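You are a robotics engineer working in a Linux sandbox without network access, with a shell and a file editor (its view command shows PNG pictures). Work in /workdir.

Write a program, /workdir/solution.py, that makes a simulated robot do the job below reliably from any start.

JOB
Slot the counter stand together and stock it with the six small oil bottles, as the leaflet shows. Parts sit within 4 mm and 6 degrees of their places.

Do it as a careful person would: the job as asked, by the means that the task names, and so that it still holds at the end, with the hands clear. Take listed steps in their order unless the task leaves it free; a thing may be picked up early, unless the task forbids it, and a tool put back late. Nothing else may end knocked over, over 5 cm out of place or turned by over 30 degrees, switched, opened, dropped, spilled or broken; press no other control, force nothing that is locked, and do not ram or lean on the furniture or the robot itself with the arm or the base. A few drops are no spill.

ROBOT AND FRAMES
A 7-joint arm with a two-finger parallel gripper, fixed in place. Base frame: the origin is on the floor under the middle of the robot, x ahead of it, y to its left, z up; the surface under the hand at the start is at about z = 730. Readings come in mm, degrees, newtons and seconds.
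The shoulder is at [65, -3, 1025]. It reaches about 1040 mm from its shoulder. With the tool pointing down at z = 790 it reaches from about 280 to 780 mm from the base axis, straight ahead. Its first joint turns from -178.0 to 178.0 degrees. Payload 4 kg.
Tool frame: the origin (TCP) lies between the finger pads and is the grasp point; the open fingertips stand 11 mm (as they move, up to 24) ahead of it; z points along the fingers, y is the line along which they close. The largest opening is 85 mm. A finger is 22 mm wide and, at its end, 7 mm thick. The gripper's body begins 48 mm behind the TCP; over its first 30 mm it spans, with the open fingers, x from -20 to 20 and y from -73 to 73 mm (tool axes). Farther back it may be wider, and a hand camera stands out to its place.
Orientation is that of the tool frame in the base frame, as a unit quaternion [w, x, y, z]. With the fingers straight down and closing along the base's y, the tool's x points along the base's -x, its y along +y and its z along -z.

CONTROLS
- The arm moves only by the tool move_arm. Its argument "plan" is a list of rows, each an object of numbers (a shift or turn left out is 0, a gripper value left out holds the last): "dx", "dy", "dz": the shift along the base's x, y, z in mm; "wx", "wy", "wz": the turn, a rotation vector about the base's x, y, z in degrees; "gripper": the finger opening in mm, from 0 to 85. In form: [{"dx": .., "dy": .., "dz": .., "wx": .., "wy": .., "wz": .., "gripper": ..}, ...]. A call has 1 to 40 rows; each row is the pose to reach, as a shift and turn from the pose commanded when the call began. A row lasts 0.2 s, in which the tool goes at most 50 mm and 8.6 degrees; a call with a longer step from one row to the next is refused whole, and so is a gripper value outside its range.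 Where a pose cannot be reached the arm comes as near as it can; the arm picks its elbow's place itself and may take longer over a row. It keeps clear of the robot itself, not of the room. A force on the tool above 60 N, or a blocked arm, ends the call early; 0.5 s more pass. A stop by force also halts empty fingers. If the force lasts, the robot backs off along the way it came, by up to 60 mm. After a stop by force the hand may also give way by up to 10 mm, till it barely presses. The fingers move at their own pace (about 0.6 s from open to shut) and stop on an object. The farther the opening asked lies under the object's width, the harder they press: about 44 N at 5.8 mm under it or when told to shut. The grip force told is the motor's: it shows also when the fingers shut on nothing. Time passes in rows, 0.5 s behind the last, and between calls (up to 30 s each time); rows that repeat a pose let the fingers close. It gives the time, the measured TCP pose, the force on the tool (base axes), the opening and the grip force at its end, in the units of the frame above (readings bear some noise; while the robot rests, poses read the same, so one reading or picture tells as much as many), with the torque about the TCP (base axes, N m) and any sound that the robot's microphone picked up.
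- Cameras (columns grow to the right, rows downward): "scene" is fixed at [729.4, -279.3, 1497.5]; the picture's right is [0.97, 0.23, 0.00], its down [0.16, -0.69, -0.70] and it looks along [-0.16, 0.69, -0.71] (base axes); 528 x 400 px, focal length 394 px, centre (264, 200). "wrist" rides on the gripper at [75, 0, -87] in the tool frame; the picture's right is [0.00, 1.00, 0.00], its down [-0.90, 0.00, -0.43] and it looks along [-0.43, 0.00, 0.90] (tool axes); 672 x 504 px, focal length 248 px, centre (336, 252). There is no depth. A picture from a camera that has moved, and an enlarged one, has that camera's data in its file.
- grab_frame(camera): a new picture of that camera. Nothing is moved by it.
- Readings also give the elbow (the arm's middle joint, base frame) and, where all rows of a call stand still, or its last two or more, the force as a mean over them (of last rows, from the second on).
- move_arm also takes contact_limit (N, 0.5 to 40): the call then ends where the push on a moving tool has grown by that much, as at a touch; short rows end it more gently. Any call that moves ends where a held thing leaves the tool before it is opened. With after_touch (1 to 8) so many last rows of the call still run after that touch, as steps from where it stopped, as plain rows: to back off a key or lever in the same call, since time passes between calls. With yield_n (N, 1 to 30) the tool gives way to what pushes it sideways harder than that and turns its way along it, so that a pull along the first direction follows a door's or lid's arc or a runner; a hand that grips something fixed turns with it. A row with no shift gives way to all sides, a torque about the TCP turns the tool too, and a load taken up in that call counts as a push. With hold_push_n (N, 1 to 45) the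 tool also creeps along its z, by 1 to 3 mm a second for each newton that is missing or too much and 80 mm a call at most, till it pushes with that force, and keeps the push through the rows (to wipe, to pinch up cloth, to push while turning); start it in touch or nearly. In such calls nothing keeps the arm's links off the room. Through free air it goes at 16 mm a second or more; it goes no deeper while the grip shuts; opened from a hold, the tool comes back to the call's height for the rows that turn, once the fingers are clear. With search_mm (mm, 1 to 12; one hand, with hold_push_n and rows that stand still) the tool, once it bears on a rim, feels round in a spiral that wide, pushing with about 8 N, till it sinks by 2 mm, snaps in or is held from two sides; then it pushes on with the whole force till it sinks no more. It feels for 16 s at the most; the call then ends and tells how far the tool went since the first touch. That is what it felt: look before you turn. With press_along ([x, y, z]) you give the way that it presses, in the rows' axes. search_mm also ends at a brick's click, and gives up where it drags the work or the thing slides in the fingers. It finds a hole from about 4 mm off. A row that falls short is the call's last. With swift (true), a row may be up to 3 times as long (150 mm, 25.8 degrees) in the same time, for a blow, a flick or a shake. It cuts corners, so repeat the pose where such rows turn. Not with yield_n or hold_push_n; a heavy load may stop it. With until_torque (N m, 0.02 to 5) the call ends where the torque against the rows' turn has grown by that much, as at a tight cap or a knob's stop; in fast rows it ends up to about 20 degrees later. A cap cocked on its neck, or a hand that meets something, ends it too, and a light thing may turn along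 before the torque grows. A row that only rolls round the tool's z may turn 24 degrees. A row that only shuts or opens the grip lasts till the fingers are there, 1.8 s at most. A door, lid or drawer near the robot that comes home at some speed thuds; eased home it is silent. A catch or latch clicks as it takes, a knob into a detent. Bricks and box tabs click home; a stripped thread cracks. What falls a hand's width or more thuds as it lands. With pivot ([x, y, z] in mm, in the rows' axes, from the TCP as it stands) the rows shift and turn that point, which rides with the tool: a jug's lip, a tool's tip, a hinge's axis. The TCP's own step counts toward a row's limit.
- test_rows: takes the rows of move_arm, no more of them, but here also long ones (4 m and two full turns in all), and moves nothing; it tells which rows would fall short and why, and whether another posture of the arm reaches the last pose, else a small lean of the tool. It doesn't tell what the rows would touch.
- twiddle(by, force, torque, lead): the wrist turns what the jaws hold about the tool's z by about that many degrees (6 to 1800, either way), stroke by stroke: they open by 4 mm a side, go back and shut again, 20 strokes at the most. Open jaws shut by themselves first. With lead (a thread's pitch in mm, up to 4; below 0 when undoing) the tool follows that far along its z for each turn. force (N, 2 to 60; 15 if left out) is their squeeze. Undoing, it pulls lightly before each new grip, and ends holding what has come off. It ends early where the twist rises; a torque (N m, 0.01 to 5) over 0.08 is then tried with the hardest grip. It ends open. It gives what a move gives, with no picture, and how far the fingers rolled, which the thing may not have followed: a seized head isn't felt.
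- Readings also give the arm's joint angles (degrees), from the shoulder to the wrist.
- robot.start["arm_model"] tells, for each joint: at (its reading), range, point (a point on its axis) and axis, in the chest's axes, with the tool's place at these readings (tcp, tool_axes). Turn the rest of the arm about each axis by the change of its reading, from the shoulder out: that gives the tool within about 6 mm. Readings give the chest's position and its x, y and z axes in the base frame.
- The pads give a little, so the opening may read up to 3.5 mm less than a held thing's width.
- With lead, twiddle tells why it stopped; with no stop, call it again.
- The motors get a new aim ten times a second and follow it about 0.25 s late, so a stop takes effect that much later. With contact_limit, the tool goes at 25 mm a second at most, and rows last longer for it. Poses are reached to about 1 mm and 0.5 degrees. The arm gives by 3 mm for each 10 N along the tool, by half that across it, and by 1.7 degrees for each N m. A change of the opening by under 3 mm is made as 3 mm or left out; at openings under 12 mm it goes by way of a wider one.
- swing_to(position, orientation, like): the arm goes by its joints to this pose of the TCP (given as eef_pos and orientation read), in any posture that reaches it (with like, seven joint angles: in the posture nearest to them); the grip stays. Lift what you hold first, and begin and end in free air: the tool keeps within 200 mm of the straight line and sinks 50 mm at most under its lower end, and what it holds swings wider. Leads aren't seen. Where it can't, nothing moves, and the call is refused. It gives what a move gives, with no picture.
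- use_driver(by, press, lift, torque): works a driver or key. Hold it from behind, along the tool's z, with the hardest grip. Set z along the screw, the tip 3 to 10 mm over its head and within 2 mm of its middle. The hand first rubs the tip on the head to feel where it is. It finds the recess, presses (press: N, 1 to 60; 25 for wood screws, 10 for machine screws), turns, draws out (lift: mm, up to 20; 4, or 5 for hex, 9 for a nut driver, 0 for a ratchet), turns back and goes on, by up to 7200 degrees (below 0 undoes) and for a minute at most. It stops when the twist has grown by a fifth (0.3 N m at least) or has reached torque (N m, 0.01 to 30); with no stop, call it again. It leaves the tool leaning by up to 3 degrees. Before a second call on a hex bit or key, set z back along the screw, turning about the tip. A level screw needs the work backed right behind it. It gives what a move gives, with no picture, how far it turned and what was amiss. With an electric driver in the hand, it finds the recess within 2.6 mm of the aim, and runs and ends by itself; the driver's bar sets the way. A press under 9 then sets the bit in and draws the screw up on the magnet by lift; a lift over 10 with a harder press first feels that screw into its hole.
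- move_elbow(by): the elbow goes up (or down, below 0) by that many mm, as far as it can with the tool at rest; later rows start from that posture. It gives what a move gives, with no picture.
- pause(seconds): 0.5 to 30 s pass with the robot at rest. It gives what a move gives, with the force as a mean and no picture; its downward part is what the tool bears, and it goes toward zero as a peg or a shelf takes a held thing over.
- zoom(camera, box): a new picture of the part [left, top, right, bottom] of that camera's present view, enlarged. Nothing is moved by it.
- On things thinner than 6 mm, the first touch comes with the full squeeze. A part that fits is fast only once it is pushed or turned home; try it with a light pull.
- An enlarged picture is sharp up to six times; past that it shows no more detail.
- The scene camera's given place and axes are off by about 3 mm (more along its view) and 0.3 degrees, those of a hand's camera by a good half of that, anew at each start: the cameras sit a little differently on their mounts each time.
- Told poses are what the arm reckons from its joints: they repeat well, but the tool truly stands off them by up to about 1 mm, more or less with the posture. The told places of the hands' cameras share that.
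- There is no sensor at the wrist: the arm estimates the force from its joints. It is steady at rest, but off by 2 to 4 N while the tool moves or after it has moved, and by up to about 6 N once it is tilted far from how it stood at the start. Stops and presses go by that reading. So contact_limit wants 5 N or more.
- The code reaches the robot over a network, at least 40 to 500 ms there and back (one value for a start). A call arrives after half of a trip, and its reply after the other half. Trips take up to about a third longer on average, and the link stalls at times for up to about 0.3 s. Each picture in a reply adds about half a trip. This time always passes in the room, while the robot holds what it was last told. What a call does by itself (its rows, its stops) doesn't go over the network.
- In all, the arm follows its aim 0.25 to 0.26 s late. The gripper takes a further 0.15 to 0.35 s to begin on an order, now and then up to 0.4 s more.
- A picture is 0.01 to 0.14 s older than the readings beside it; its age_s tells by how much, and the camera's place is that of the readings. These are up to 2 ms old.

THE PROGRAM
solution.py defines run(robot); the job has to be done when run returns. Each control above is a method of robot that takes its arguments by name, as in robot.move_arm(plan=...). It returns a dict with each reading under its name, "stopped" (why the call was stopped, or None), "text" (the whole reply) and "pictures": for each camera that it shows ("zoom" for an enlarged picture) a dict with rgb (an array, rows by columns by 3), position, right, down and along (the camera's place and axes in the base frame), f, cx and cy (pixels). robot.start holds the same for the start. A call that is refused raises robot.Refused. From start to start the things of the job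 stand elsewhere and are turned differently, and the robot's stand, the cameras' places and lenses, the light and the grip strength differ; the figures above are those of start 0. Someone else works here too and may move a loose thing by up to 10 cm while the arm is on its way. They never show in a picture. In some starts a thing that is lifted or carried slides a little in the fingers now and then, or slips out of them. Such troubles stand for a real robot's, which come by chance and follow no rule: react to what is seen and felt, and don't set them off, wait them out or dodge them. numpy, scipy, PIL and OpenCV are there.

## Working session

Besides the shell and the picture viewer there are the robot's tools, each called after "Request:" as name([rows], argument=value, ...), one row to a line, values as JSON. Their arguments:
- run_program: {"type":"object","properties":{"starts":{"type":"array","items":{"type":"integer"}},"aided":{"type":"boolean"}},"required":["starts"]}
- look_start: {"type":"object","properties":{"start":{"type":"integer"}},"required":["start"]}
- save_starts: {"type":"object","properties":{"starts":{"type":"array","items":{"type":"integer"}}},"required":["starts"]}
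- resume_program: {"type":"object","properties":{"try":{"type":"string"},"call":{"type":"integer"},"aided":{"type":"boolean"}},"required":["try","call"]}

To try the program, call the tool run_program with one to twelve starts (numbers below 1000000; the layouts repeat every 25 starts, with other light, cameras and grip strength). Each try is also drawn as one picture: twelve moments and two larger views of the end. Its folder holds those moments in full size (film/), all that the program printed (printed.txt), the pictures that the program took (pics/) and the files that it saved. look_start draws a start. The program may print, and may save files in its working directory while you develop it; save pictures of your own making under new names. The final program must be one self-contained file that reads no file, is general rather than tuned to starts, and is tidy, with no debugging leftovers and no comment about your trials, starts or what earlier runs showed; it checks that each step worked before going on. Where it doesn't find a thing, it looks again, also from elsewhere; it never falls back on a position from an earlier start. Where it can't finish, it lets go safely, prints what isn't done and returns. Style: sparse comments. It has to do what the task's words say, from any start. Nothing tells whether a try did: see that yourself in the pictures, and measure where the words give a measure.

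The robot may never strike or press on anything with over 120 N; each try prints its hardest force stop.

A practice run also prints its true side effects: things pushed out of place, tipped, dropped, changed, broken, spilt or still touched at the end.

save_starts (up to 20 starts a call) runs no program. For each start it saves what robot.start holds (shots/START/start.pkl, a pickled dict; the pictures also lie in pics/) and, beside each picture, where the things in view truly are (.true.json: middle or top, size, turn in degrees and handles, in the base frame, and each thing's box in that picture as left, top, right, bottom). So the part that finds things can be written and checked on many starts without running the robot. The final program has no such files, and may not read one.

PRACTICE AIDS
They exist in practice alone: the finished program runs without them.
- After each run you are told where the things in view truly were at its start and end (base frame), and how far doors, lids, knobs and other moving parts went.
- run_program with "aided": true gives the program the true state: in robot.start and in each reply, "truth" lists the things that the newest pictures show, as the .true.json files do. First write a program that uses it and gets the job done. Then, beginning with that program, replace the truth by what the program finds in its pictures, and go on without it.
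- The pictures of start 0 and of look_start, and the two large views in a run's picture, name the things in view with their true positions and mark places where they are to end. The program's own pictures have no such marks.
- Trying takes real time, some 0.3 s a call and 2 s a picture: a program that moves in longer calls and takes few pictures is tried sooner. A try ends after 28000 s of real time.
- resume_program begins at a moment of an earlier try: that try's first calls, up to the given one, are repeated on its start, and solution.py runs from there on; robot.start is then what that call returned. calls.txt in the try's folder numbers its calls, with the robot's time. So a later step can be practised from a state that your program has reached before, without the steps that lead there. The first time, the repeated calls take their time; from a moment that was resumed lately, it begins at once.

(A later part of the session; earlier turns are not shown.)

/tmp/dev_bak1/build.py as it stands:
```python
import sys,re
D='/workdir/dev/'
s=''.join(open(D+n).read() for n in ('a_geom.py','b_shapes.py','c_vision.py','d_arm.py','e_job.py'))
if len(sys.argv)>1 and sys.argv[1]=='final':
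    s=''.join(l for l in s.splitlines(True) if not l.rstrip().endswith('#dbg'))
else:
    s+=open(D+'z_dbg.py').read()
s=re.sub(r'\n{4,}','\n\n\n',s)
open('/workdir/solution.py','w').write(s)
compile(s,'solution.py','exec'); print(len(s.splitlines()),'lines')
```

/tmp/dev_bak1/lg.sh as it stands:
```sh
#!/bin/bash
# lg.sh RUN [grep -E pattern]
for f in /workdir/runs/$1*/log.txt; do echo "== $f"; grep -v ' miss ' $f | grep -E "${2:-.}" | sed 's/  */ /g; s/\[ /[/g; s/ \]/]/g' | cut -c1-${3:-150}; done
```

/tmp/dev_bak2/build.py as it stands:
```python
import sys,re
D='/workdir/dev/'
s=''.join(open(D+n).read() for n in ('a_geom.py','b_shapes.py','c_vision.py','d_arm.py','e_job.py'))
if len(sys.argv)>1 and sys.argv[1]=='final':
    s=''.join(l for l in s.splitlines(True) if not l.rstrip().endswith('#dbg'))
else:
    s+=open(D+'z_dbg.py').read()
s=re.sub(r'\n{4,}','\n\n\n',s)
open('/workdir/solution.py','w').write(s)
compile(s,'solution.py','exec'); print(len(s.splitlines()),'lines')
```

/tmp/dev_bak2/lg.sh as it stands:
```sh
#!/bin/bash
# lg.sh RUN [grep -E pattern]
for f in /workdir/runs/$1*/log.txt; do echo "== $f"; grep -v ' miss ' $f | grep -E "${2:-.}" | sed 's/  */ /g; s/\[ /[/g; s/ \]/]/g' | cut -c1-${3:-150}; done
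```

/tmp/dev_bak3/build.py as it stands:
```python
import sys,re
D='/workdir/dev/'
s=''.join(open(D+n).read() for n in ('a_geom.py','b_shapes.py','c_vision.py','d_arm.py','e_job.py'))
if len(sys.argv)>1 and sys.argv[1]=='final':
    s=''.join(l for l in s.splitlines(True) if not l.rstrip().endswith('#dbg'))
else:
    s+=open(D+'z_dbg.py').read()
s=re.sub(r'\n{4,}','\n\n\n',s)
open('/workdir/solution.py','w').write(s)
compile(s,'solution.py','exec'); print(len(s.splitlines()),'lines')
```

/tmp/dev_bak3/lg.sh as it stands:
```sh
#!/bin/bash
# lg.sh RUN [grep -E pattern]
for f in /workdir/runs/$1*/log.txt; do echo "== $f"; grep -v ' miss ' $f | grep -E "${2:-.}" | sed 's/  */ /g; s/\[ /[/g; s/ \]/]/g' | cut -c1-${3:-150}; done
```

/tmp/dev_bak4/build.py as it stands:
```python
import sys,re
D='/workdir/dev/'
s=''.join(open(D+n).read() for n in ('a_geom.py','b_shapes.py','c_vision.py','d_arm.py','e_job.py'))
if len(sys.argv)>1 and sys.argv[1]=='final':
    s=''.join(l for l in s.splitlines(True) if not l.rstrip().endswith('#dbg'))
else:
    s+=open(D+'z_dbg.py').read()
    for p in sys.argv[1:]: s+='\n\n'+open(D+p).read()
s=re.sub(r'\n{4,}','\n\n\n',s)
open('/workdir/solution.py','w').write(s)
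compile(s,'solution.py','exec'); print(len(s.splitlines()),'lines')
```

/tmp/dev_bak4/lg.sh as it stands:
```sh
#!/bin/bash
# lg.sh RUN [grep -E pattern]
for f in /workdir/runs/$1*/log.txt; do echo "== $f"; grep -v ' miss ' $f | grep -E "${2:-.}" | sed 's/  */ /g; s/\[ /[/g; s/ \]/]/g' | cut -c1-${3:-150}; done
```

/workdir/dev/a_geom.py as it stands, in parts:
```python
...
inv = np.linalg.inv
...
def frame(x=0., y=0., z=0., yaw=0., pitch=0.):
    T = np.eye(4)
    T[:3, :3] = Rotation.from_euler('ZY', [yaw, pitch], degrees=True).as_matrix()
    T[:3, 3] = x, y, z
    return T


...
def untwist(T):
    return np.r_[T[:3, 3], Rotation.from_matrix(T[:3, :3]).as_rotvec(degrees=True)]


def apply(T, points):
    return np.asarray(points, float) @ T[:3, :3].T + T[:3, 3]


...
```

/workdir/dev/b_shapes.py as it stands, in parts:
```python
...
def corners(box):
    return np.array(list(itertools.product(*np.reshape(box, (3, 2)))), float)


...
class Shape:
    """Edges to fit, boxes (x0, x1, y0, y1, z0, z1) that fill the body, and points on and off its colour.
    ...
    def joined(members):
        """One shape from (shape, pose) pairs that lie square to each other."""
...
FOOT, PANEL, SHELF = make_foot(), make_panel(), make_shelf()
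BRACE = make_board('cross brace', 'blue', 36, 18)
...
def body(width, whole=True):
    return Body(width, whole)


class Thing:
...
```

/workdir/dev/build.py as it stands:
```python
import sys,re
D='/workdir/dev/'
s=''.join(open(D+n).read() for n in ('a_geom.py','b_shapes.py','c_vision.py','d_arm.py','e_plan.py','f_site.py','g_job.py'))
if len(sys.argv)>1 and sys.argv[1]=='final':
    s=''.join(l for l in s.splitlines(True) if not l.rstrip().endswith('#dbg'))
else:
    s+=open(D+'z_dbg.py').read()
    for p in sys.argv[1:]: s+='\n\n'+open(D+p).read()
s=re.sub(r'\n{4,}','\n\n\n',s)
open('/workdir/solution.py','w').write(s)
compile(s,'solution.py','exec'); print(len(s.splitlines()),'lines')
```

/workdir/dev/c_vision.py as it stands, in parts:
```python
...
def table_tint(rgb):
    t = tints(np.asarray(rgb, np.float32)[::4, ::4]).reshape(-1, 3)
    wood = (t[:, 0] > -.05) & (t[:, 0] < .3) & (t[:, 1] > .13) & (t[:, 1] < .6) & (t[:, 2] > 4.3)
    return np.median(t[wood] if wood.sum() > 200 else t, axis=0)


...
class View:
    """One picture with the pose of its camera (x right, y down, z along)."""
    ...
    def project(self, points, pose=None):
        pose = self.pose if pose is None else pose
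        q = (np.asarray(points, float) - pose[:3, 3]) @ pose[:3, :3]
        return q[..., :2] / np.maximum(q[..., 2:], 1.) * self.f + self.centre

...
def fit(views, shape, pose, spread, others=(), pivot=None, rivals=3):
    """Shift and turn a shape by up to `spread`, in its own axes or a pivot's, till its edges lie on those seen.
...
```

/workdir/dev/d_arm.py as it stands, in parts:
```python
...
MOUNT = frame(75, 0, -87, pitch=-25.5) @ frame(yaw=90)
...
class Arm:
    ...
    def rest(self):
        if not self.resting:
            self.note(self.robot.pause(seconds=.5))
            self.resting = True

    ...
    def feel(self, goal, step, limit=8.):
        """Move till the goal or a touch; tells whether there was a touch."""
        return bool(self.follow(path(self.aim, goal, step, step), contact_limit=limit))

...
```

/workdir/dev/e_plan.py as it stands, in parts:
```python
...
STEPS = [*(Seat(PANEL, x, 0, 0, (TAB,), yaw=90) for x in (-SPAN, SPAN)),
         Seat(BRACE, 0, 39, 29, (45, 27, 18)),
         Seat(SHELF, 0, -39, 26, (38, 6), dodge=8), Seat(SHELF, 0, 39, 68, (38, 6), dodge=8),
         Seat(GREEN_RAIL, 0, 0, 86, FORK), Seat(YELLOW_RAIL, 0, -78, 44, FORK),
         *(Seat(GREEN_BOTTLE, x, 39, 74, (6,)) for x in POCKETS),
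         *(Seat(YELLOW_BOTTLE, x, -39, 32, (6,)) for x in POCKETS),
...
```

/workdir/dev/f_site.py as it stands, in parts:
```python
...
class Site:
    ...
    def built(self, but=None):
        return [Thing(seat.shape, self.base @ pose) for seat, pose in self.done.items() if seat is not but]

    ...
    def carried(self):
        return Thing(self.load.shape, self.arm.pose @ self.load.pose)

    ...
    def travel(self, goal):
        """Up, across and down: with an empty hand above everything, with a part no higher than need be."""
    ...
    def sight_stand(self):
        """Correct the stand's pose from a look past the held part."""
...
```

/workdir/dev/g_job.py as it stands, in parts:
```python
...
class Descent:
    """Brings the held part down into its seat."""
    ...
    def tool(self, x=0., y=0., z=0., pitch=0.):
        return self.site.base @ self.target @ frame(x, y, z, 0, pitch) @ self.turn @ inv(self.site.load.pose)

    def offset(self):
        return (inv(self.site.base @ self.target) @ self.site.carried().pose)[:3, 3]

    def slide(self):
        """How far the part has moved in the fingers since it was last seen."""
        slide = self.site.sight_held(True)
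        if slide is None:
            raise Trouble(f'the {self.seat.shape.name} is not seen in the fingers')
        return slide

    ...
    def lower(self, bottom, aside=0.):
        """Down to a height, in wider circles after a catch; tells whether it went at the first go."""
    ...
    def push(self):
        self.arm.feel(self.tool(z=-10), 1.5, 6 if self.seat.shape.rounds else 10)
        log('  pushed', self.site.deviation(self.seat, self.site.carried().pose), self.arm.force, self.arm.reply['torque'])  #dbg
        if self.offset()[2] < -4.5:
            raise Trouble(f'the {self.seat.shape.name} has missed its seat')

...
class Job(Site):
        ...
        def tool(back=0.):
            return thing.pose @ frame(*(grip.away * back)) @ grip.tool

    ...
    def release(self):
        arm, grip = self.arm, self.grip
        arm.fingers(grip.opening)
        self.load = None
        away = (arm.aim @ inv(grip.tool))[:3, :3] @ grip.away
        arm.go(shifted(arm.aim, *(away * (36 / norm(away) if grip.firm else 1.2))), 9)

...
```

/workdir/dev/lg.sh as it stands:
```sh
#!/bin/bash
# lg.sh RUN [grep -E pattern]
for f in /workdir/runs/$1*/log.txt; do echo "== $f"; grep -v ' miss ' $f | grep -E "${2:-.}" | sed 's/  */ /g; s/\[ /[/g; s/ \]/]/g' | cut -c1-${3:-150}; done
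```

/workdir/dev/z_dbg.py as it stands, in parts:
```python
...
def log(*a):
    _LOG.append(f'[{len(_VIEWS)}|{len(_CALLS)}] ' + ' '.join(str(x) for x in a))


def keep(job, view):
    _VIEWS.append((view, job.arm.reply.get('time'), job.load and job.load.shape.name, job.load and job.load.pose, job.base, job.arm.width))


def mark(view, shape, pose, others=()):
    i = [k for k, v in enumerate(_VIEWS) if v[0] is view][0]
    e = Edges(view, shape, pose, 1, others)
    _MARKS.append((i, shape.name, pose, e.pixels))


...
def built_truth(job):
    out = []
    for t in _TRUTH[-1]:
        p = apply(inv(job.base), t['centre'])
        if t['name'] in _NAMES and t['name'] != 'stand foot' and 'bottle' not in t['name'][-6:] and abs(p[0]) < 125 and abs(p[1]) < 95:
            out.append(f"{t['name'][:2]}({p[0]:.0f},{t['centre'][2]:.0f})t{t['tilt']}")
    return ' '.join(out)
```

```bash
cd /workdir; sed 's/  */ /g; s/\[ /[/g' runs/026_start28/log.txt | awk '/stage seat cross brace/{f=1} f{print}' | head -95 | sed 's/ j \[.*//' | cut -c1-140; dev/lg.sh 021 'lean \-?[0-9]+\.[0-9]|plumbed|pressed|TROUBLE' 120 | head -70
```

```text
[30|114] stage seat cross brace 1
[30|115] miss [-0.3 0.02 0.28] [-0.19 0.03 -0.28] F [1.2 -2.3 1.2] [-0.01, 0.18, -0.03]
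[30|116] fingers 30 30.4 
[30|117] swing [18.8, 23.7, -1.4, 68.3, 0.3, 88.2, -0.1] [20. 23. 0. 69. 0. 88. 0.] [0.31 0.09 0.02 0.25 -0.07 -0.09] 
[30|117] pick cross brace [-4. 0. 37.22] lean 16 firm [64. 37. 0. 119. 23. 10. -36.]
[30|118] fingers 22 22.4 
[30|119] miss [-0.68 -0.4 -0.74] [-0.1 -0.11 -0.33] F [0.2 -2.2 1.5] [0.1, 0.07, 0.01]
[30|120] miss [-0.08 -0. -0.04] [-0.1 -0.11 -0.33] F [0.1 -0.9 1.4] [0.11, 0.01, -0.07]
[31|122] sight [0.44 0.35 0. 0. 0. 0.17] 0.97 err [1.6 0.4 0. ] tilt 0
[31|123] miss [0.11 0. 0.26] [-0.13 -0.16 -0.1 ] F [0.7 -1.2 -0.8] [0.19, -0.01, -0.05]
[31|124] miss [-0.49 0.1 0.04] [-0.13 -0.16 -0.1 ] F [-0.2 -1.2 0.2] [0.05, -0.01, -0.12]
[33|127] sight [0.36 -0.02 0. 0. 0. 0.01] 0.95 err [1.2 0.4 0. ] tilt 0
[33|128] fingers 0 5.9 
[33|128] width 5.9 [-0.2 -1.2 0.2] 42.5
[33|129] miss [0.81 0.5 0.54] [-0.08 -0.26 -0.11] F [0.5 -2.4 0.6] [0.26, 0.08, -0.08]
[33|130] miss [-0.27 -0.07 -0.4 ] [-0.11 -0.01 0.07] F [0. -1.9 -0.4] [0.25, 0.02, -0.02]
[33|131] miss [-0.17 -0.07 -0.2 ] [-0.08 0.1 0.06] F [0.5 -2.2 -0.9] [0.23, 0.07, -0.11]
[35|134] in hand [-0. 0.6 -0.37 -0. 0. -0.23] 0.98 err [0.8 1.4 0.5] tilt 0
[36|135] stand [0.54 0.3 0. 0. 0. 0.05] 0.94
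[36|136] miss [-0.44 -0.52 -0.06] [-0.08 0.1 -0.21] F [0.4 0.1 -0.6] [-0.04, 0.04, -0.05]
[36|137] miss [-0.01 -0.47 0.24] [-0.11 -0.01 -0.21] F [0.7 -1. 0.2] [0.17, 0.09, -0.04]
[36|137] eased 1.4 [-7.71 0.51 42.64] lag 0.2 [0.7 -1. 0.2] False
[36|138] miss [0.12 1.04 1.34] [0.08 -0.18 -0.17] F [1.5 0.4 1.6] [0.36, 0.13, -0.03]
[36|138] eased 1.4 [-6.37 0.06 35.75] lag 1.3 [1.5 0.4 1.6] False
[36|139] miss [-0.31 -0.17 0.44] [-0.22 0.02 -0.23] F [1.4 -3.8 1.6] [0.37, 0.18, 0.02]
[36|139] eased 1.4 [-8.1 0.54 26.05] lag 0.4 [1.4 -3.8 1.6] False
[36|140] miss [-0.38 1.64 0.74] [0.08 -0.18 -0.17] F [1.7 -0.6 1. ] [0.41, -0.14, -0.05]
[36|140] eased 1.4 [-7.11 0.32 22.35] lag 0.7 [1.7 -0.6 1. ] False
[36|141] miss [0.16 0.08 0.64] [0. -0.04 -0.19] F [1. -0.5 1.8] [0.25, -0.21, -0.01]
[36|141] eased 1.4 [-6.89 0.15 20.64] lag 0.6 [1. -0.5 1.8] False
[36|142] miss [0.16 0.48 2.34] [0. -0.04 -0.19] F [0.1 -2.1 4.7] [0.33, -0.11, 0.01]
[36|142] landed [-7.09 0.5 17.84] [0.1 -2.1 4.7]
[36|143] miss [-0.1 -0.1 -0.2] [-0.11 0.03 -0.02] F [0.4 -1.2 1.4] [0.21, -0.21, -0.04]
[36|144] fingers 22 22.1 
[36|145] miss [-0.72 -0. 0.23] [-0.09 0.03 -0.01] F [0.2 -1. -0.1] [0.14, 0.12, -0.12]
[36|145] plan 1.4
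[36|145] stage lodged cross brace 2
[36|146] miss [-0.42 -0.7 0.46] [-0.08 0.02 -0.01] F [0.6 -2.2 -0.8] [0.27, 0.05, -0.16]
[36|147] fingers 30 30.0 
[36|148] swing [32.7, 23.4, -2.0, 68.8, 1.1, 87.7, -0.8] [34. 23. 0. 69. -0. 88. 0.] [-0.05 -0.42 0.34 -0.25 0.04 0.01] 
[36|148] pick cross brace [-4. 0. 37.22] lean 16 firm [26. 53. 0. 68. -14. 69. 130.]
[36|149] fingers 22 22.1 
[36|150] miss [0.23 -0.77 0.05] [-0.5 0.13 -0.1 ] F [1.6 -0.8 2.6] [0.07, 0.08, -0.05]
[36|151] miss [0.03 -0.47 -0.05] [-0.56 0.26 0.03] F [1.3 0. -0.2] [0.03, 0.16, 0.01]
[37|153] sight [0.5 0.91 0. 0. 0. -0.01] 1.0 err [-0.2 -2.8 0. ] tilt 1
[37|154] miss [0.19 0.04 0.36] [-0.5 0.13 -0.09] F [1.2 0.5 1.1] [-0.19, 0.11, -0.07]
[37|155] miss [0.39 -0.26 -0.06] [0.02 0.22 -0.03] F [0.9 -1.1 1.7] [0.14, 0.02, -0.03]
[39|158] sight [-0.04 -0.15 0. 0. 0. 0.02] 0.99 err [-0.1 -2.7 0. ] tilt 1
[39|159] fingers 0 5.9 
[39|159] width 5.9 [0.8 0.2 1.5] 43.2
[39|160] miss [0.1 0.1 1.3] [0. 0. 0.] F [0.1 -0.4 3.9] [0.12, -0.05, -0.08]
[39|160] swept [-7.43 0.14 18. ] [0.1 -0.4 3.9] [0.12, -0.05, -0.08] False
[39|161] miss [-0.93 0.69 -0.3 ] [-0.02 0.24 0.24] F [-2.3 1.4 2.3] [0.03, 0.07, 0.01]
[39|161] swept [4.02 0. 16.42] [-2.3 1.4 2.3] [0.03, 0.07, 0.01] False
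[39|162] miss [0.17 0.03 0.8 ] [0.02 -0. 0.11] F [-0.4 0.9 2.4] [0.09, -0.01, 0.01]
[39|162] swept [4.15 0.11 15.3 ] [-0.4 0.9 2.4] [0.09, -0.01, 0.01] False
[39|163] miss [1.31 -1.05 0. ] [-0.31 -0.27 0.02] F [3.9 -2. 0.6] [0.03, 0.03, -0.02]
[39|163] swept [1.92 -0.3 14.47] [3.9 -2. 0.6] [0.03, 0.03, -0.02] False
[39|164] miss [1.61 -0.95 2.1 ] [-0.17 -0.19 0.01] F [2.7 -3.1 2.7] [0.1, -0.01, -0.04]
[39|164] swept [2.03 -0.01 14.08] [2.7 -3.1 2.7] [0.1, -0.01, -0.04] False
[39|165] miss [-0.03 -0.1 -0.4 ] [-0.09 0.03 0.12] F [-0.1 -0.4 -1.8] [-0.04, -0.05, -0.01]
[39|166] miss [0.01 -0.06 -0.6 ] [-0.12 -0.08 0.12] F [0.5 -2.1 -2.3] [0.19, -0.06, -0.06]
[39|167] miss [0.84 -1.12 0.4 ] [-0.2 0.06 0.14] F [1.3 -4.6 1.6] [0.14, 0.1, 0.06]
[39|167] eased 1.4 [-6.65 0.32 23. ] lag 0.4 [1.3 -4.6 1.6] False
[39|168] miss [0.91 -0.36 1.3 ] [-0.12 -0.08 0.12] F [2.2 -2.4 3.1] [0.04, 0.16, 0.1]
[39|168] eased 1.4 [-5.95 0.11 21.29] lag 1.3 [2.2 -2.4 3.1] False
[39|169] miss [0.91 -0.26 2.3 ] [0.05 0.1 0.11] F [0.8 -4.1 6.6] [0.3, 0.13, -0.03]
[39|169] landed [-6.16 0.23 17.81] [0.8 -4.1 6.6]
[39|170] miss [-0.1 -0.1 -0.2] [0. -0. 0.] F [0.9 -2.8 2. ] [0.23, 0.01, -0.07]
[39|171] fingers 22 22.1 
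[39|172] miss [0.63 -0.28 0.53] [0. -0. 0.] F [1.1 -1.6 -0.3] [0.14, 0.11, -0.04]
[39|172] plan 1.6
[39|172] stage lodged cross brace 3
[39|173] miss [0.23 -0.54 0.63] [-0.03 -0.11 -0. ] F [0.2 -2.6 -0.8] [0.42, -0.03, -0.16]
[39|174] fingers 30 30.0 
[39|175] swing [31.5, 23.6, -1.9, 68.3, 0.7, 88.3, -0.2] [33. 23. 0. 69. 0. 88. 0.] [0.19 -0.06 -0.53 0.14 -0.08 -0.36] 
[39|175] pick cross brace [-4. 0. 37.22] lean 16 firm [26. 52. 0. 69. -14. 69. 130.]
[39|176] fingers 22 22.1 
[39|177] miss [0.07 -0.78 -0.49] [0.32 0.29 -0.59] F [1.3 -0.5 0.3] [-0.04, 0.06, 0.06]
[39|178] miss [-0.03 -0.08 -0.59] [0.32 0.29 -0.59] F [1.3 -1.7 1.4] [0.14, 0.0, -0.04]
[40|180] sight [-0.68 0.22 0. 0. -0. 0.07] 0.99 err [-0.4 -2.5 0. ] tilt 1
[40|181] miss [-0.66 0.08 -0.54] [-0.2 0.28 -0.1 ] F [-0.1 -2.2 0.1] [0.25, -0.12, -0.08]
[40|182] miss [-0.16 0.38 -0.26] [-0.2 0.28 -0.1 ] F [2.2 -0.7 0.8] [0.02, 0.25, 0.0]
[42|185] sight [0.27 0.05 0. -0. -0. 0.04] 0.98 err [-0.6 -2.6 0. ] tilt 1
[42|186] fingers 0 5.9 
[42|186] width 5.9 [1.4 0.2 0.7] 42.7
[42|187] miss [0.3 0.1 1.2] [-0.05 -0.11 -0.11] F [1.1 -0.7 4. ] [-0.06, 0.11, 0.2]
[42|187] swept [-6.3 0.26 17.89] [1.1 -0.7 4. ] [-0.06, 0.11, 0.2] False
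[42|188] miss [-2.29 1.42 -0.9 ] [0.02 0.11 -0.11] F [-2.1 2. 2.1] [-0.04, -0.02, 0.1]
[42|188] swept [2.54 0.02 15.81] [-2.1 2. 2.1] [-0.04, -0.02, 0.1] False
[42|189] miss [-0.12 0.4 0.4 ] [-0.09 -0.21 -0.23] F [-1.3 0.7 2.2] [-0.07, -0.19, 0.04]
[42|189] swept [2.38 0.31 14.88] [-1.3 0.7 2.2] [-0.07, -0.19, 0.04] False
[42|190] miss [1.06 -0.41 -0.3 ] [-0.12 -0.32 -0.23] F [4.3 0.8 -0.3] [-0.2, -0.05, 0.14]
[42|190] swept [1.33 0.25 14.18] [4.3 0.8 -0.3] [-0.2, -0.05, 0.14] False
[42|191] miss [1.26 -0.51 0.6 ] [-0.12 -0.32 -0.23] F [4.2 -1.8 0.6] [0.05, 0.05, 0.05]
== /workdir/runs/021_start0/log.txt
[25|90] lean 0.0 si(-96,842)t0
[32|119] lean 0.1 si(-95,841)t0 si(94,842)t0
[45|173] lean 2.1 si(-92,842)t2 si(98,842)t2 cr(1,786)t1
[45|178] plumbed 7.062025786273807 [-0.47 0.35 0.59] [1.1 -1.2 -0.3]
[46|183] lean 0.9 si(-94,842)t1 si(95,842)t0 cr(-0,788)t1
[53|215] lean 2.2 si(-93,842)t2 si(95,842)t1 cr(1,786)t1 bo(-0,770)t0
[60|246] lean 2.0 si(-92,842)t2 si(97,842)t1 cr(1,786)t1 bo(0,770)t0 bo(2,812)t0
[67|277] lean 2.0 si(-92,842)t2 si(98,842)t2 cr(1,786)t1 gr(3,838)t0 bo(-1,770)t0 bo(1,812)t0
[74|308] lean 2.0 si(-93,842)t2 si(97,842)t1 cr(1,786)t1 ye(1,797)t0 gr(2,838)t0 bo(-1,770)t0 bo(1,812)t0
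[79|334] lean 1.9 si(-92,842)t2 si(97,842)t1 cr(1,786)t1 ye(1,797)t0 gr(3,838)t0 bo(-1,770)t0 bo(1,812)t0
[84|360] lean 1.9 si(-93,842)t2 si(97,842)t1 cr(0,786)t1 ye(1,797)t0 gr(2,838)t0 bo(-1,770)t0 bo(1,812)t0
[86|374] TROUBLE a part slipped out of the fingers ('green bottle', array([822.43, 233.85, 812.48]))
[96|421] lean 1.9 si(-93,842)t2 si(97,842)t1 cr(1,786)t1 ye(1,797)t0 gr(2,838)t0 bo(-1,770)t0 bo(1,812)t0
[101|447] lean 1.8 si(-93,842)t2 si(96,842)t1 cr(0,786)t1 ye(1,797)t0 gr(2,838)t0 bo(-0,770)t0 bo(1,812)t0
[106|473] lean 1.9 si(-92,842)t2 si(97,842)t1 cr(1,786)t1 ye(1,797)t0 gr(3,838)t0 bo(0,770)t0 bo(1,812)t0
[108|486] TROUBLE a part slipped out of the fingers ('yellow bottle', array([342.87, 674.66, 754.41]))
[117|519] TROUBLE the yellow bottle was not found None
[126|549] TROUBLE the yellow bottle was not found None
[135|579] TROUBLE the yellow bottle was not found None
== /workdir/runs/021_start1/log.txt
[19|69] lean 0.3 si(-94,842)t0
[26|98] lean 0.3 si(-94,842)t0 si(95,841)t0
[37|145] lean 2.3 si(-90,842)t2 si(98,842)t2 cr(2,786)t1
[37|150] plumbed 7.25895848437257 [-0.28 -0.12 0.47] [0.9 0.6 -1.3]
[38|155] lean 0.8 si(-93,842)t1 si(96,842)t0 cr(1,789)t2
[45|186] lean 1.4 si(-91,842)t1 si(96,841)t0 cr(2,786)t1 bo(1,770)t0
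[53|219] TROUBLE a part slipped out of the fingers ('shelf', array([527.94, 420.16, 814.67]))
[62|252] TROUBLE the shelf was not found None
[71|282] TROUBLE the shelf was not found None
[80|312] TROUBLE the shelf was not found None
== /workdir/runs/021_start2/log.txt
[23|80] lean 0.1 si(-96,842)t0
[30|109] lean 0.1 si(-96,841)t0 si(94,841)t0
[39|146] lean 3.6 si(-90,842)t4 si(99,842)t3 cr(1,788)t0
[39|151] plumbed 11.421386456129099 [-0.01 -1.33 -0.09] [1.3 -1.9 1.3]
[40|156] lean 0.3 si(-97,842)t0 si(94,842)t0 cr(-2,794)t4
[47|187] lean 2.8 si(-91,842)t3 si(96,842)t1 cr(0,787)t1 bo(-1,770)t0
[48|194] TROUBLE the shelf is not where it was None
[60|238] TROUBLE a part slipped out of the fingers ('shelf', array([363.01, 206.27, 754.2]))
[76|302] lean 2.7 si(-91,842)t3 si(97,842)t2 cr(0,787)t1 bo(2,812)t0 bo(0,770)t0
[83|333] lean 2.2 si(-92,842)t2 si(97,842)t2 cr(0,787)t1 gr(2,838)t0 bo(1,813)t1 bo(-1,771)t1
[90|364] lean 2.4 si(-92,842)t2 si(98,842)t2 cr(0,787)t1 ye(1,796)t0 gr(2,839)t0 bo(2,813)t0 bo(-0,771)t0
[95|390] lean 2.4 si(-92,842)t2 si(97,842)t2 cr(-0,787)t1 ye(1,796)t0 gr(2,839)t0 bo(1,812)t0 bo(-1,771)t0
[100|416] lean 2.4 si(-92,842)t2 si(97,842)t2 cr(0,787)t1 ye(1,796)t0 gr(2,839)t0 bo(2,812)t0 bo(-1,771)t0
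[102|429] TROUBLE a part slipped out of the fingers ('green bottle', array([665.48, -16.06, 754.5]))
[112|476] lean 2.4 si(-92,842)t2 si(97,842)t2 cr(0,787)t1 ye(1,796)t0 gr(2,839)t0 bo(2,812)t0 bo(-1,771)t0
[117|502] lean 2.3 si(-92,842)t2 si(97,842)t2 cr(-0,787)t1 ye(1,796)t0 gr(2,839)t0 bo(1,812)t0 bo(-1,770)t0
[122|528] lean 2.3 si(-92,842)t2 si(97,842)t2 cr(0,787)t1 ye(1,796)t0 gr(2,839)t0 bo(2,812)t0 bo(-1,770)t0
[127|554] lean 2.3 si(-92,842)t2 si(97,842)t2 cr(0,787)t1 ye(1,796)t0 gr(2,839)t0 bo(1,812)t0 bo(-1,770)t0
[134|585] lean 2.2 si(-92,842)t2 si(97,842)t2 cr(-0,787)t1 ye(1,797)t0 gr(2,839)t0 si(6,947)t0 bo(1,812)t0 bo(-0,770)t0
== /workdir/runs/021_start3/log.txt
[23|81] lean 0.1 si(-95,841)t0
[30|110] lean 0.1 si(-96,841)t0 si(95,841)t0
[37|143] lean 1.2 si(-94,842)t1 si(95,841)t0 cr(0,786)t0
[37|148] plumbed 3.5353659996453644 [-0.22 0.55 0.34] [2.6 -0.6 -0.6]
[38|153] lean 1.1 si(-94,842)t1 si(95,841)t0 cr(-1,786)t0
[38|158] plumbed 3.4444257391293007 [-0.1 -0.43 0.09] [1.8 -0.5 0.7]
[39|163] lean 1.2 si(-94,842)t1 si(95,841)t0 cr(-0,786)t0
[39|168] plumbed 3.836943056633757 [0.15 -0.14 -0.16] [1.7 0.9 -0.3]
[40|173] lean 1.4 si(-94,842)t1 si(95,842)t0 cr(-0,786)t0
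[40|178] plumbed 4.374326407793063 [-0.01 0.16 0.21] [2.1 0.6 -0.1]
[47|211] lean 1.2 si(-94,842)t1 si(94,841)t0 cr(-1,786)t0 bo(-0,770)t0
[54|243] lean 1.2 si(-94,842)t1 si(95,841)t0 cr(-1,786)t0 bo(-1,812)t0 bo(-0,770)t0
[61|274] lean 0.8 si(-95,842)t1 si(95,842)t0 cr(-1,786)t1 gr(-0,838)t0 bo(-1,813)t1 bo(-1,771)t1
[68|305] lean 1.3 si(-94,842)t1 si(95,842)t0 cr(-1,786)t1 ye(0,797)t0 gr(1,839)t0 bo(-0,812)t0 bo(-1,770)t0
[70|318] TROUBLE a part slipped out of the fingers ('green bottle', array([753.65, 6.19, 754.5]))
[80|365] lean 1.3 si(-94,842)t1 si(96,842)t1 cr(-0,786)t1 ye(0,797)t1 gr(1,839)t1 bo(1,812)t0 bo(-1,770)t0
[85|391] lean 1.3 si(-94,842)t1 si(96,842)t1 cr(-0,786)t1 ye(0,797)t1 gr(1,839)t1 bo(1,812)t0 bo(-1,770)t0
[90|417] lean 1.3 si(-94,842)t1 si(95,842)t1 cr(-1,786)t1 ye(-0,797)t1 gr(1,839)t1 bo(1,812)t0 bo(-1,770)t0grep: warning: stray \ before -
grep: warning: stray \ before -
grep: warning: stray \ before -
grep: warning: stray \ before -
```

```bash
cd /workdir; cat > dev/p_mon.py <<'EOF'
_CAL = {}
def monitor(job, tag=''):
    """Scene-camera measure of the foot, the panels' lean and the brace."""
    sc = job.robot.start['pictures']['scene']
    if 'box' not in _CAL:
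        wide = View(sc, job.wood)
        pts = wide.project(apply(job.base, corners((-135, 135, -105, 105, 0, 225))))
        size = np.array([528, 400.])
        low, high = pts.min(0), pts.max(0)
        span = ((high - low) / size).max() * size
        c = (low + high - span) / 2
        _CAL['box'] = [int(round(v)) for v in (*c.clip(0, size - span), *(c.clip(0, size - span) + span))]
        _CAL['wood'] = table_tint(sc['rgb'])
    pic = job.robot.zoom(camera='scene', box=_CAL['box'])['pictures']['zoom']
    view = View(pic, _CAL['wood'])
    panels = STEPS[:2]
    if 'fix' not in _CAL:
        whole = Shape.joined([(FOOT, np.eye(4))] + [(PANEL, s.pose) for s in panels])
        T, sup = fit([view], whole, job.base, (10, 10, 10, 1, 1, 1))
        T, sup = fit([view], whole, T, (2, 2, 2, .5, .5, .5))
        _CAL['fix'], _CAL['base'] = job.base @ inv(T), job.base
        log('X cal', round(sup, 2))
    view.pose = _CAL['fix'] @ view.told
    keep(job, view)
    scr = [Thing(body(round(job.arm.width)), job.arm.pose)] + ([job.carried()] if job.load else [])
    base, sup = fit([view], FOOT, _CAL['base'], (5, 5, 0, 0, 0, 2), scr + job.built())
    d = untwist(inv(_CAL['base']) @ base)
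    out = f'foot {d[0]:.1f},{d[1]:.1f},{d[5]:.1f}'
    for s in panels:
        pose, sup = fit([view], PANEL, base @ s.pose, (0, .7, 0, 6, 0, 0), scr, frame(z=12))
        mark(view, PANEL, pose)
        T = inv(base) @ pose
        out += f' | {np.degrees(T[0, 2]):.1f}({sup:.1f})'
    log('X', tag, out, built_truth(job))
EOF
cat > dev/p_x1.py <<'EOF'
del STEPS[3:]
_run = Descent.run
def drun(self, lodged, go):
    if self.seat.shape is not BRACE:
        return _run(self, lodged, go)
    site, arm, seat = self.site, self.arm, self.seat
    monitor(site, 'before')
    site.travel(self.tool(z=seat.depth + 20))
    self.slide(); site.sight_stand()
    log('X camera side', np.sign((inv(site.base) @ arm.pose @ MOUNT)[0, 3]))
    def st(tag):
        arm.rest()
        R = site.base[:3, :3]
        monitor(site, f'{tag} at {self.offset().round(1)} F {(arm.force @ R).round(1)} T {(np.array(arm.reply["torque"]) @ R).round(2)}')
    self.lower(seat.ledge + 2, -7); st('above')
    arm.feel(self.tool(-7, 0, 16.3), 1, 8); st('landed')
    arm.feel(self.tool(5.3, 0, 16.3), .5, 14); st('swept')
    arm.feel(self.tool(0, 0, 16.3), .5, 14); st('back')
    for z in (15, 13.5, 12, 9, 5, 1):
        arm.feel(self.tool(0, 0, z), .5, 10)
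        for x in (2, -2, 0):
            arm.feel(self.tool(x, 0, z), .5, 14); st(f'{x},{z}')
    self.push(); st('pushed')
    site.release(); monitor(site, 'released')
    raise SystemExit
Descent.run = drun
_run0 = run
def run(robot):
    try:
        _run0(robot)
    except SystemExit:
        pass
EOF
python dev/build.py p_mon.py p_x1.py
```

```text
1899 lines
```

Request:
run_program(starts=[28,25], aided=true)

```text
start 28: the program ran to its end; ended at 381 s after 207 calls; force stops 0; side effects: none; picture: runs/027_start28/film.png
truly, at the start (base frame, mm): stand foot middle [515.0, 273.0, 740.0], turned 149.0 degrees; side panel middle [321.0, 386.0, 845.0], turned -40.0 degrees; side panel middle [640.0, 104.0, 845.0], turned -49.0 degrees; cross brace middle [288.0, 413.0, 760.0], turned 50.0 degrees; yellow price rail middle [256.0, 440.0, 756.0], turned 50.0 degrees; green price rail middle [695.0, 41.0, 756.0], turned 41.0 degrees; sign board middle [667.0, 73.0, 769.0], turned 41.0 degrees; bottle shelf middle [294.0, 204.0, 736.0], turned -50.0 degrees; small palm oil bottle middle [187.0, 476.0, 788.0], turned -163.0 degrees; small palm oil bottle middle [286.0, 616.0, 788.0], turned 9.0 degrees; small palm oil bottle middle [353.0, 587.0, 788.0], turned 115.0 degrees; bottle shelf middle [462.0, 39.0, 736.0], turned -49.0 degrees; small coconut oil bottle middle [753.0, 6.0, 788.0], turned -83.0 degrees; small coconut oil bottle middle [567.0, -84.0, 788.0], turned -9.0 degrees; small coconut oil bottle middle [856.0, 105.0, 788.0], turned 160.0 degrees; board holder middle [667.0, 73.0, 742.0], turned -49.0 degrees
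truly, at the end (base frame, mm): stand foot middle [514.0, 273.0, 740.0], turned 149.0 degrees; side panel middle [431.0, 324.0, 842.0], turned -31.0 degrees; side panel middle [595.0, 225.0, 842.0], turned -31.0 degrees; cross brace middle [534.0, 307.0, 786.0], turned -31.0 degrees; yellow price rail middle [257.0, 440.0, 756.0], turned 50.0 degrees; green price rail middle [695.0, 41.0, 756.0], turned 41.0 degrees; sign board middle [667.0, 73.0, 769.0], turned 41.0 degrees; bottle shelf middle [294.0, 204.0, 736.0], turned -50.0 degrees; small palm oil bottle middle [187.0, 476.0, 788.0], turned -163.0 degrees; small palm oil bottle middle [286.0, 616.0, 788.0], turned 9.0 degrees; small palm oil bottle middle [353.0, 587.0, 788.0], turned 115.0 degrees; bottle shelf middle [462.0, 39.0, 736.0], turned -49.0 degrees; small coconut oil bottle middle [753.0, 6.0, 788.0], turned -83.0 degrees; small coconut oil bottle middle [567.0, -84.0, 788.0], turned -9.0 degrees; small coconut oil bottle middle [856.0, 105.0, 788.0], turned 160.0 degrees; board holder middle [289.0, 413.0, 742.0], turned -40.0 degrees
[] 2 done
views 57 time 380.8 cpu 21

start 25: the program ran to its end; ended at 354 s after 207 calls; force stops 0; side effects: none; picture: runs/027_start25/film.png
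truly, at the start (base frame, mm): stand foot middle [587.0, 397.0, 740.0], turned -54.0 degrees; side panel middle [444.0, 526.0, 845.0], turned -34.0 degrees; side panel middle [686.0, 240.0, 845.0], turned -55.0 degrees; cross brace middle [409.0, 549.0, 760.0], turned 56.0 degrees; yellow price rail middle [375.0, 573.0, 756.0], turned 56.0 degrees; green price rail middle [734.0, 171.0, 756.0], turned 35.0 degrees; sign board middle [710.0, 206.0, 769.0], turned 35.0 degrees; bottle shelf middle [330.0, 312.0, 736.0], turned -54.0 degrees; small palm oil bottle middle [219.0, 440.0, 788.0], turned 34.0 degrees; small palm oil bottle middle [343.0, 675.0, 788.0], turned 120.0 degrees; small palm oil bottle middle [278.0, 570.0, 788.0], turned 38.0 degrees; bottle shelf middle [520.0, 136.0, 736.0], turned -40.0 degrees; small coconut oil bottle middle [715.0, 55.0, 788.0], turned -65.0 degrees; small coconut oil bottle middle [880.0, 211.0, 788.0], turned 134.0 degrees; small coconut oil bottle middle [614.0, 17.0, 788.0], turned -113.0 degrees; board holder middle [409.0, 549.0, 742.0], turned -34.0 degrees
truly, at the end (base frame, mm): stand foot middle [586.0, 399.0, 740.0], turned -53.0 degrees; side panel middle [534.0, 469.0, 842.0], turned -53.0 degrees; side panel middle [647.0, 317.0, 842.0], turned -53.0 degrees; cross brace middle [619.0, 420.0, 792.0], turned 127.0 degrees; yellow price rail middle [375.0, 573.0, 756.0], turned 56.0 degrees; green price rail middle [734.0, 171.0, 756.0], turned 35.0 degrees; sign board middle [710.0, 206.0, 769.0], turned 35.0 degrees; bottle shelf middle [330.0, 312.0, 736.0], turned -54.0 degrees; small palm oil bottle middle [343.0, 675.0, 788.0], turned 120.0 degrees; small palm oil bottle middle [278.0, 570.0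, 788.0], turned 38.0 degrees; bottle shelf middle [520.0, 136.0, 736.0], turned -40.0 degrees; small coconut oil bottle middle [715.0, 55.0, 788.0], turned -65.0 degrees; small coconut oil bottle middle [880.0, 211.0, 788.0], turned 134.0 degrees; small coconut oil bottle middle [614.0, 17.0, 788.0], turned -113.0 degrees; board holder middle [710.0, 206.0, 742.0], turned -55.0 degrees; board holder middle [409.0, 549.0, 742.0], turned -34.0 degrees
[] 2 done
views 57 time 353.6 cpu 20
```

```bash
cd /workdir; dev/lg.sh 027 '^\S+ X' 190 | sed 's/^\S* X//'
```

```text
== /workdir/runs/027_start25/log.txt
 cal 0.96
 before foot 0.1,0.1,-0.1 | -0.2(0.9) | -0.0(0.9) si(-93,841)t0 si(97,841)t0
 camera side -1.0
 above at [-7.1 0.1 20.] F [1.2 -1.5 1.3] T [0.08 -0.18 -0.05] foot 0.1,0.2,-0.1 | -0.2(0.6) | 0.2(0.9) si(-94,842)t0 si(96,842)t0 cr(-6,805)t0
 landed at [-7.4 0.6 18.1] F [1. -1.7 4.7] T [0.03 -0.02 -0.08] foot 0.1,0.2,-0.1 | -0.1(0.5) | 0.2(0.8) si(-94,842)t0 si(97,841)t0 cr(-6,803)t0
 swept at [3.5 0.1 16.1] F [-3.4 -0.7 1.3] T [0.02 -0.17 0.02] foot 0.2,0.2,-0.1 | 5.0(0.5) | 5.5(0.8) si(-85,842)t5 si(106,842)t5 cr(6,801)t0
 back at [1.7 0.4 15.5] F [2.2 -0.7 -1.1] T [0.04 -0.18 -0.11] foot -1.1,0.5,0.1 | 4.8(0.5) | 4.9(0.8) si(-87,842)t5 si(104,842)t5 cr(3,800)t0
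 2,15 at [1.3 0.3 14.9] F [-0.4 0. 0.2] T [0.05 -0.12 -0.1] foot -1.1,0.5,0.1 | 4.4(0.5) | 4.7(0.8) si(-87,842)t5 si(102,842)t5 cr(3,800)t0
 -2,15 at [-0.5 0.3 14.5] F [3.1 0.5 0.1] T [0.11 -0.37 0.06] foot -2.2,0.3,0.2 | 3.9(0.5) | 4.0(0.9) si(-89,842)t4 si(101,842)t4 cr(1,799)t1
 0,15 at [-0.5 0.2 14.3] F [0.7 0.4 -0.7] T [0.09 -0.34 0.] foot -2.3,0.3,0.2 | 4.0(0.5) | 4.0(0.9) si(-89,842)t4 si(101,842)t4 cr(1,799)t0
 2,13.5 at [0.4 0.4 13.1] F [-3. -0.4 -0.6] T [0.05 0.02 0.16] foot -2.3,0.3,0.2 | 4.4(0.5) | 4.5(0.9) si(-89,842)t5 si(101,842)t5 cr(2,798)t0
 -2,13.5 at [-0.4 0.5 13.8] F [2.4 -0.1 -0.1] T [-0.03 -0.1 0.16] foot -2.3,0.3,0.2 | 4.0(0.5) | 4.1(0.9) si(-89,842)t4 si(101,842)t4 cr(1,799)t1
 0,13.5 at [-0.2 0.4 13.5] F [-0.1 0.3 -0.9] T [-0.01 -0.07 0.1] foot -2.3,0.3,0.2 | 4.2(0.5) | 4.1(0.9) si(-89,842)t4 si(101,842)t4 cr(1,799)t0
 2,12 at [0.6 0.1 11.8] F [-2.5 -0.2 -0.6] T [0.03 0.12 0.04] foot -2.3,0.3,0.2 | 5.0(0.5) | 5.0(0.9) si(-87,842)t5 si(102,842)t5 cr(2,797)t0
 -2,12 at [-0.1 0.4 12.6] F [3.6 0.5 -0.3] T [-0.02 0.15 0.19] foot -2.3,0.3,0.2 | 4.6(0.5) | 4.6(0.9) si(-89,842)t5 si(101,842)t5 cr(1,797)t1
 0,12 at [0. 0.4 12.4] F [1.4 0.8 -1.3] T [0.01 0.18 0.17] foot -2.4,0.3,0.2 | 4.6(0.5) | 4.6(0.9) si(-88,842)t5 si(101,842)t5 cr(1,797)t0
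 2,9 at [0.5 0.1 9.9] F [-2.1 2.3 1.6] T [-0.03 0.22 0.07] foot -2.3,0.3,0.2 | 5.4(0.5) | 5.3(0.9) si(-87,841)t6 si(102,842)t5 cr(3,795)t0
 -2,9 at [0.5 0.1 9.7] F [2.2 1.3 2.3] T [-0.04 0.27 0.1] foot -2.4,0.3,0.2 | 5.5(0.5) | 5.3(0.9) si(-87,841)t6 si(102,842)t5 cr(3,795)t0
 0,9 at [0.5 0.1 9.6] F [0.2 1.7 2.1] T [-0.04 0.22 0.06] foot -2.4,0.3,0.2 | 5.5(0.5) | 5.3(0.9) si(-87,841)t6 si(102,842)t5 cr(3,795)t0
 2,5 at [0.5 0. 8.6] F [-1.9 0.1 5.5] T [-0.02 0.31 0.03] foot -2.4,0.3,0.2 | 5.4(0.5) | 5.5(0.9) si(-87,841)t6 si(104,842)t5 cr(2,793)t0
 -2,5 at [0.3 0.1 8.4] F [2.5 -0.8 5.7] T [-0.03 0.41 0.11] foot -2.4,0.3,0.2 | 5.3(0.5) | 5.3(0.9) si(-87,842)t5 si(102,842)t5 cr(2,793)t0
 0,5 at [0.3 0.1 8.3] F [0.3 0.1 4.3] T [-0.02 0.38 0.06] foot -2.4,0.4,0.2 | 5.3(0.5) | 5.3(0.9) si(-87,842)t5 si(102,842)t5 cr(2,793)t0
 2,1 at [0.4 0.7 7.8] F [-1.7 -1.5 9.] T [-0.03 0.32 0.03] foot -2.4,0.4,0.2 | 5.2(0.5) | 5.2(0.9) si(-87,842)t5 si(102,842)t5 cr(2,793)t0
 -2,1 at [0.2 0.9 7.4] F [1.8 -1.3 8.9] T [-0.03 0.41 0.09] foot -2.4,0.5,0.2 | 4.9(0.5) | 4.9(0.9) si(-88,842)t5 si(102,842)t5 cr(2,792)t0
 0,1 at [0.1 0.8 7.1] F [-0.4 -0.4 7.7] T [-0.01 0.34 0.06] foot -2.4,0.5,0.2 | 4.8(0.5) | 4.7(0.9) si(-88,842)t5 si(102,842)t5 cr(2,792)t0
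 pushed at [0. 0.7 6.8] F [0.1 2.9 -0.6] T [0.08 0.51 0.06] foot -2.4,0.5,0.2 | 4.7(0.5) | 4.6(0.8) si(-88,842)t5 si(101,842)t5 cr(2,792)t0
 released foot -2.4,0.5,0.2 | 4.7(0.7) | 4.6(0.8) si(-88,842)t5 si(101,842)t5 cr(2,792)t0
== /workdir/runs/027_start28/log.txt
 cal 0.49
 before foot -0.1,0.1,0.0 | -0.2(0.8) | 0.2(0.5) si(-93,841)t0 si(97,842)t0
 camera side 1.0
 above at [-7. 0. 20.7] F [2.6 -1.7 1.8] T [0.15 0.07 -0.04] foot -0.1,-0.0,0.0 | 0.2(0.8) | 0.3(0.6) si(-94,842)t0 si(96,842)t0 cr(-7,806)t0
 landed at [-7.2 0.1 17.9] F [0.9 -1.8 2.4] T [0.09 -0.07 -0.08] foot -0.1,-0.0,0.0 | 0.2(0.8) | 0.2(0.6) si(-94,842)t0 si(96,842)t0 cr(-7,803)t0
 swept at [4. 0. 16.3] F [-3.5 -0.5 0.2] T [-0.05 -0.1 -0.05] foot -0.0,0.0,0.0 | 5.5(0.8) | 5.0(0.7) si(-85,841)t6 si(104,842)t5 cr(4,802)t0
 back at [0.7 -0.1 17.1] F [0.8 0.2 -0.5] T [0.19 -0.01 -0.1] foot 0.0,-0.0,0.0 | 0.8(0.8) | 1.3(0.6) si(-92,842)t1 si(98,842)t1 cr(1,802)t0
 2,15 at [1.9 0. 16.] F [-0.3 -1.6 0.2] T [0.3 0.23 -0.09] foot 0.1,-0.0,0.0 | 1.3(0.8) | 2.1(0.6) si(-91,842)t2 si(100,842)t2 cr(2,801)t0
 -2,15 at [-0.4 -0. 15.1] F [4. -1.2 -0.3] T [0.17 0.06 -0.03] foot -0.0,-0.0,0.0 | -0.6(0.8) | -0.1(0.6) si(-95,842)t0 si(96,842)t0 cr(0,800)t0
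 0,15 at [0.4 0.3 14.7] F [-0.4 -1.9 0.] T [0.07 0.08 -0.04] foot -0.0,-0.0,0.0 | -0.4(0.8) | -0.1(0.6) si(-95,842)t0 si(96,842)t0 cr(1,800)t0
 2,13.5 at [1.1 0.2 13.9] F [-1.6 -1.6 -1.9] T [0.26 0.29 -0.07] foot -0.1,-0.0,0.1 | 0.2(0.8) | 0.7(0.7) si(-93,842)t0 si(97,842)t0 cr(1,799)t0
 -2,13.5 at [-0.4 -0.1 14.4] F [3.2 -1.4 -0.5] T [0.32 -0.01 -0.09] foot -0.0,-0.0,0.0 | -0.2(0.8) | -0.3(0.6) si(-94,842)t0 si(95,842)t0 cr(0,800)t0
 0,13.5 at [0.2 0. 13.9] F [0.7 -1.5 -1.1] T [0.13 0.1 -0.07] foot -0.0,-0.0,0.0 | -0.1(0.8) | -0.3(0.6) si(-93,842)t0 si(95,842)t0 cr(0,799)t0
 2,12 at [1.8 -0.1 12.4] F [-1.4 0.2 -0.2] T [0.02 0.2 -0.13] foot 0.0,-0.0,0.0 | 1.3(0.9) | 1.2(0.6) si(-92,842)t2 si(97,842)t1 cr(2,798)t0
 -2,12 at [0.1 0. 12.7] F [2.8 0. -0.4] T [0.1 -0.23 -0.11] foot 0.0,-0.1,0.0 | 0.3(0.8) | -0.2(0.6) si(-93,842)t1 si(96,842)t0 cr(0,798)t0
 0,12 at [0.1 0.1 12.2] F [0.3 -1. -1.5] T [0.04 -0.09 -0.1] foot -0.0,-0.0,0.0 | 0.5(0.8) | -0.2(0.6) si(-93,842)t1 si(96,842)t0 cr(0,797)t0
 2,9 at [0.9 0.3 10.] F [-2.6 -0.1 0.8] T [0.05 0.09 -0.12] foot 0.0,-0.0,0.0 | 0.7(0.9) | -0.3(0.6) si(-93,842)t1 si(95,842)t0 cr(1,795)t0
 -2,9 at [0.1 -0.2 9.9] F [3.6 0.3 0.9] T [-0.02 -0.08 -0.1] foot -0.1,-0.0,0.0 | 0.4(0.9) | -0.5(0.6) si(-93,842)t1 si(95,842)t1 cr(0,795)t0
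 0,9 at [0.3 -0.1 9.5] F [0.7 -0.3 0.5] T [-0.01 -0.08 -0.08] foot -0.1,-0.0,0.0 | 0.6(0.9) | -0.5(0.6) si(-93,842)t1 si(95,842)t1 cr(0,795)t0
 2,5 at [1.5 0.2 5.2] F [0.1 -2.3 -0.9] T [0.02 0.18 -0.06] foot -0.1,-0.0,0.0 | 2.0(0.9) | 1.6(0.6) si(-91,842)t2 si(98,842)t2 cr(2,790)t0
 -2,5 at [-1.2 0.3 5.7] F [3.2 -0.5 0.5] T [0.04 -0.05 -0.08] foot -0.1,-0.0,0.1 | -2.3(0.8) | -2.3(0.6) si(-98,842)t2 si(92,842)t2 cr(-1,791)t0
 0,5 at [-0.5 0.1 5.3] F [-1.5 -1.2 -0.9] T [0.11 0.08 -0.14] foot -0.1,0.0,0.0 | -2.0(0.8) | -1.6(0.6) si(-97,842)t2 si(93,842)t2 cr(0,790)t0
 2,1 at [0.8 -0. 1.] F [-1.1 -2.6 -0.1] T [0.21 0.29 -0.08] foot -0.0,0.0,0.1 | -0.6(0.8) | 0.3(0.6) si(-95,842)t0 si(96,842)t0 cr(1,786)t0
 -2,1 at [-1.2 0.5 1.3] F [3.9 -2.8 0.] T [0.28 0.04 -0.11] foot -0.0,0.1,0.0 | -2.0(0.8) | -2.0(0.7) si(-97,842)t2 si(92,842)t2 cr(-0,787)t0
 0,1 at [-0.1 -0. 1.] F [-1.1 -1.6 -0.9] T [0.22 0.11 -0.18] foot 0.0,0.0,0.0 | -1.5(0.8) | -1.2(0.7) si(-97,842)t1 si(94,842)t1 cr(0,786)t0
 pushed at [0.1 0.1 0.9] F [0.1 -1.3 0.4] T [0.13 0.03 -0.19] foot 0.0,0.1,0.1 | -1.4(0.8) | -0.6(0.7) si(-96,842)t1 si(95,842)t1 cr(0,786)t0
 released foot -0.0,-0.0,0.1 | -1.3(0.8) | -0.6(0.6) si(-97,842)t1 si(95,842)t1 cr(0,786)t0
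```

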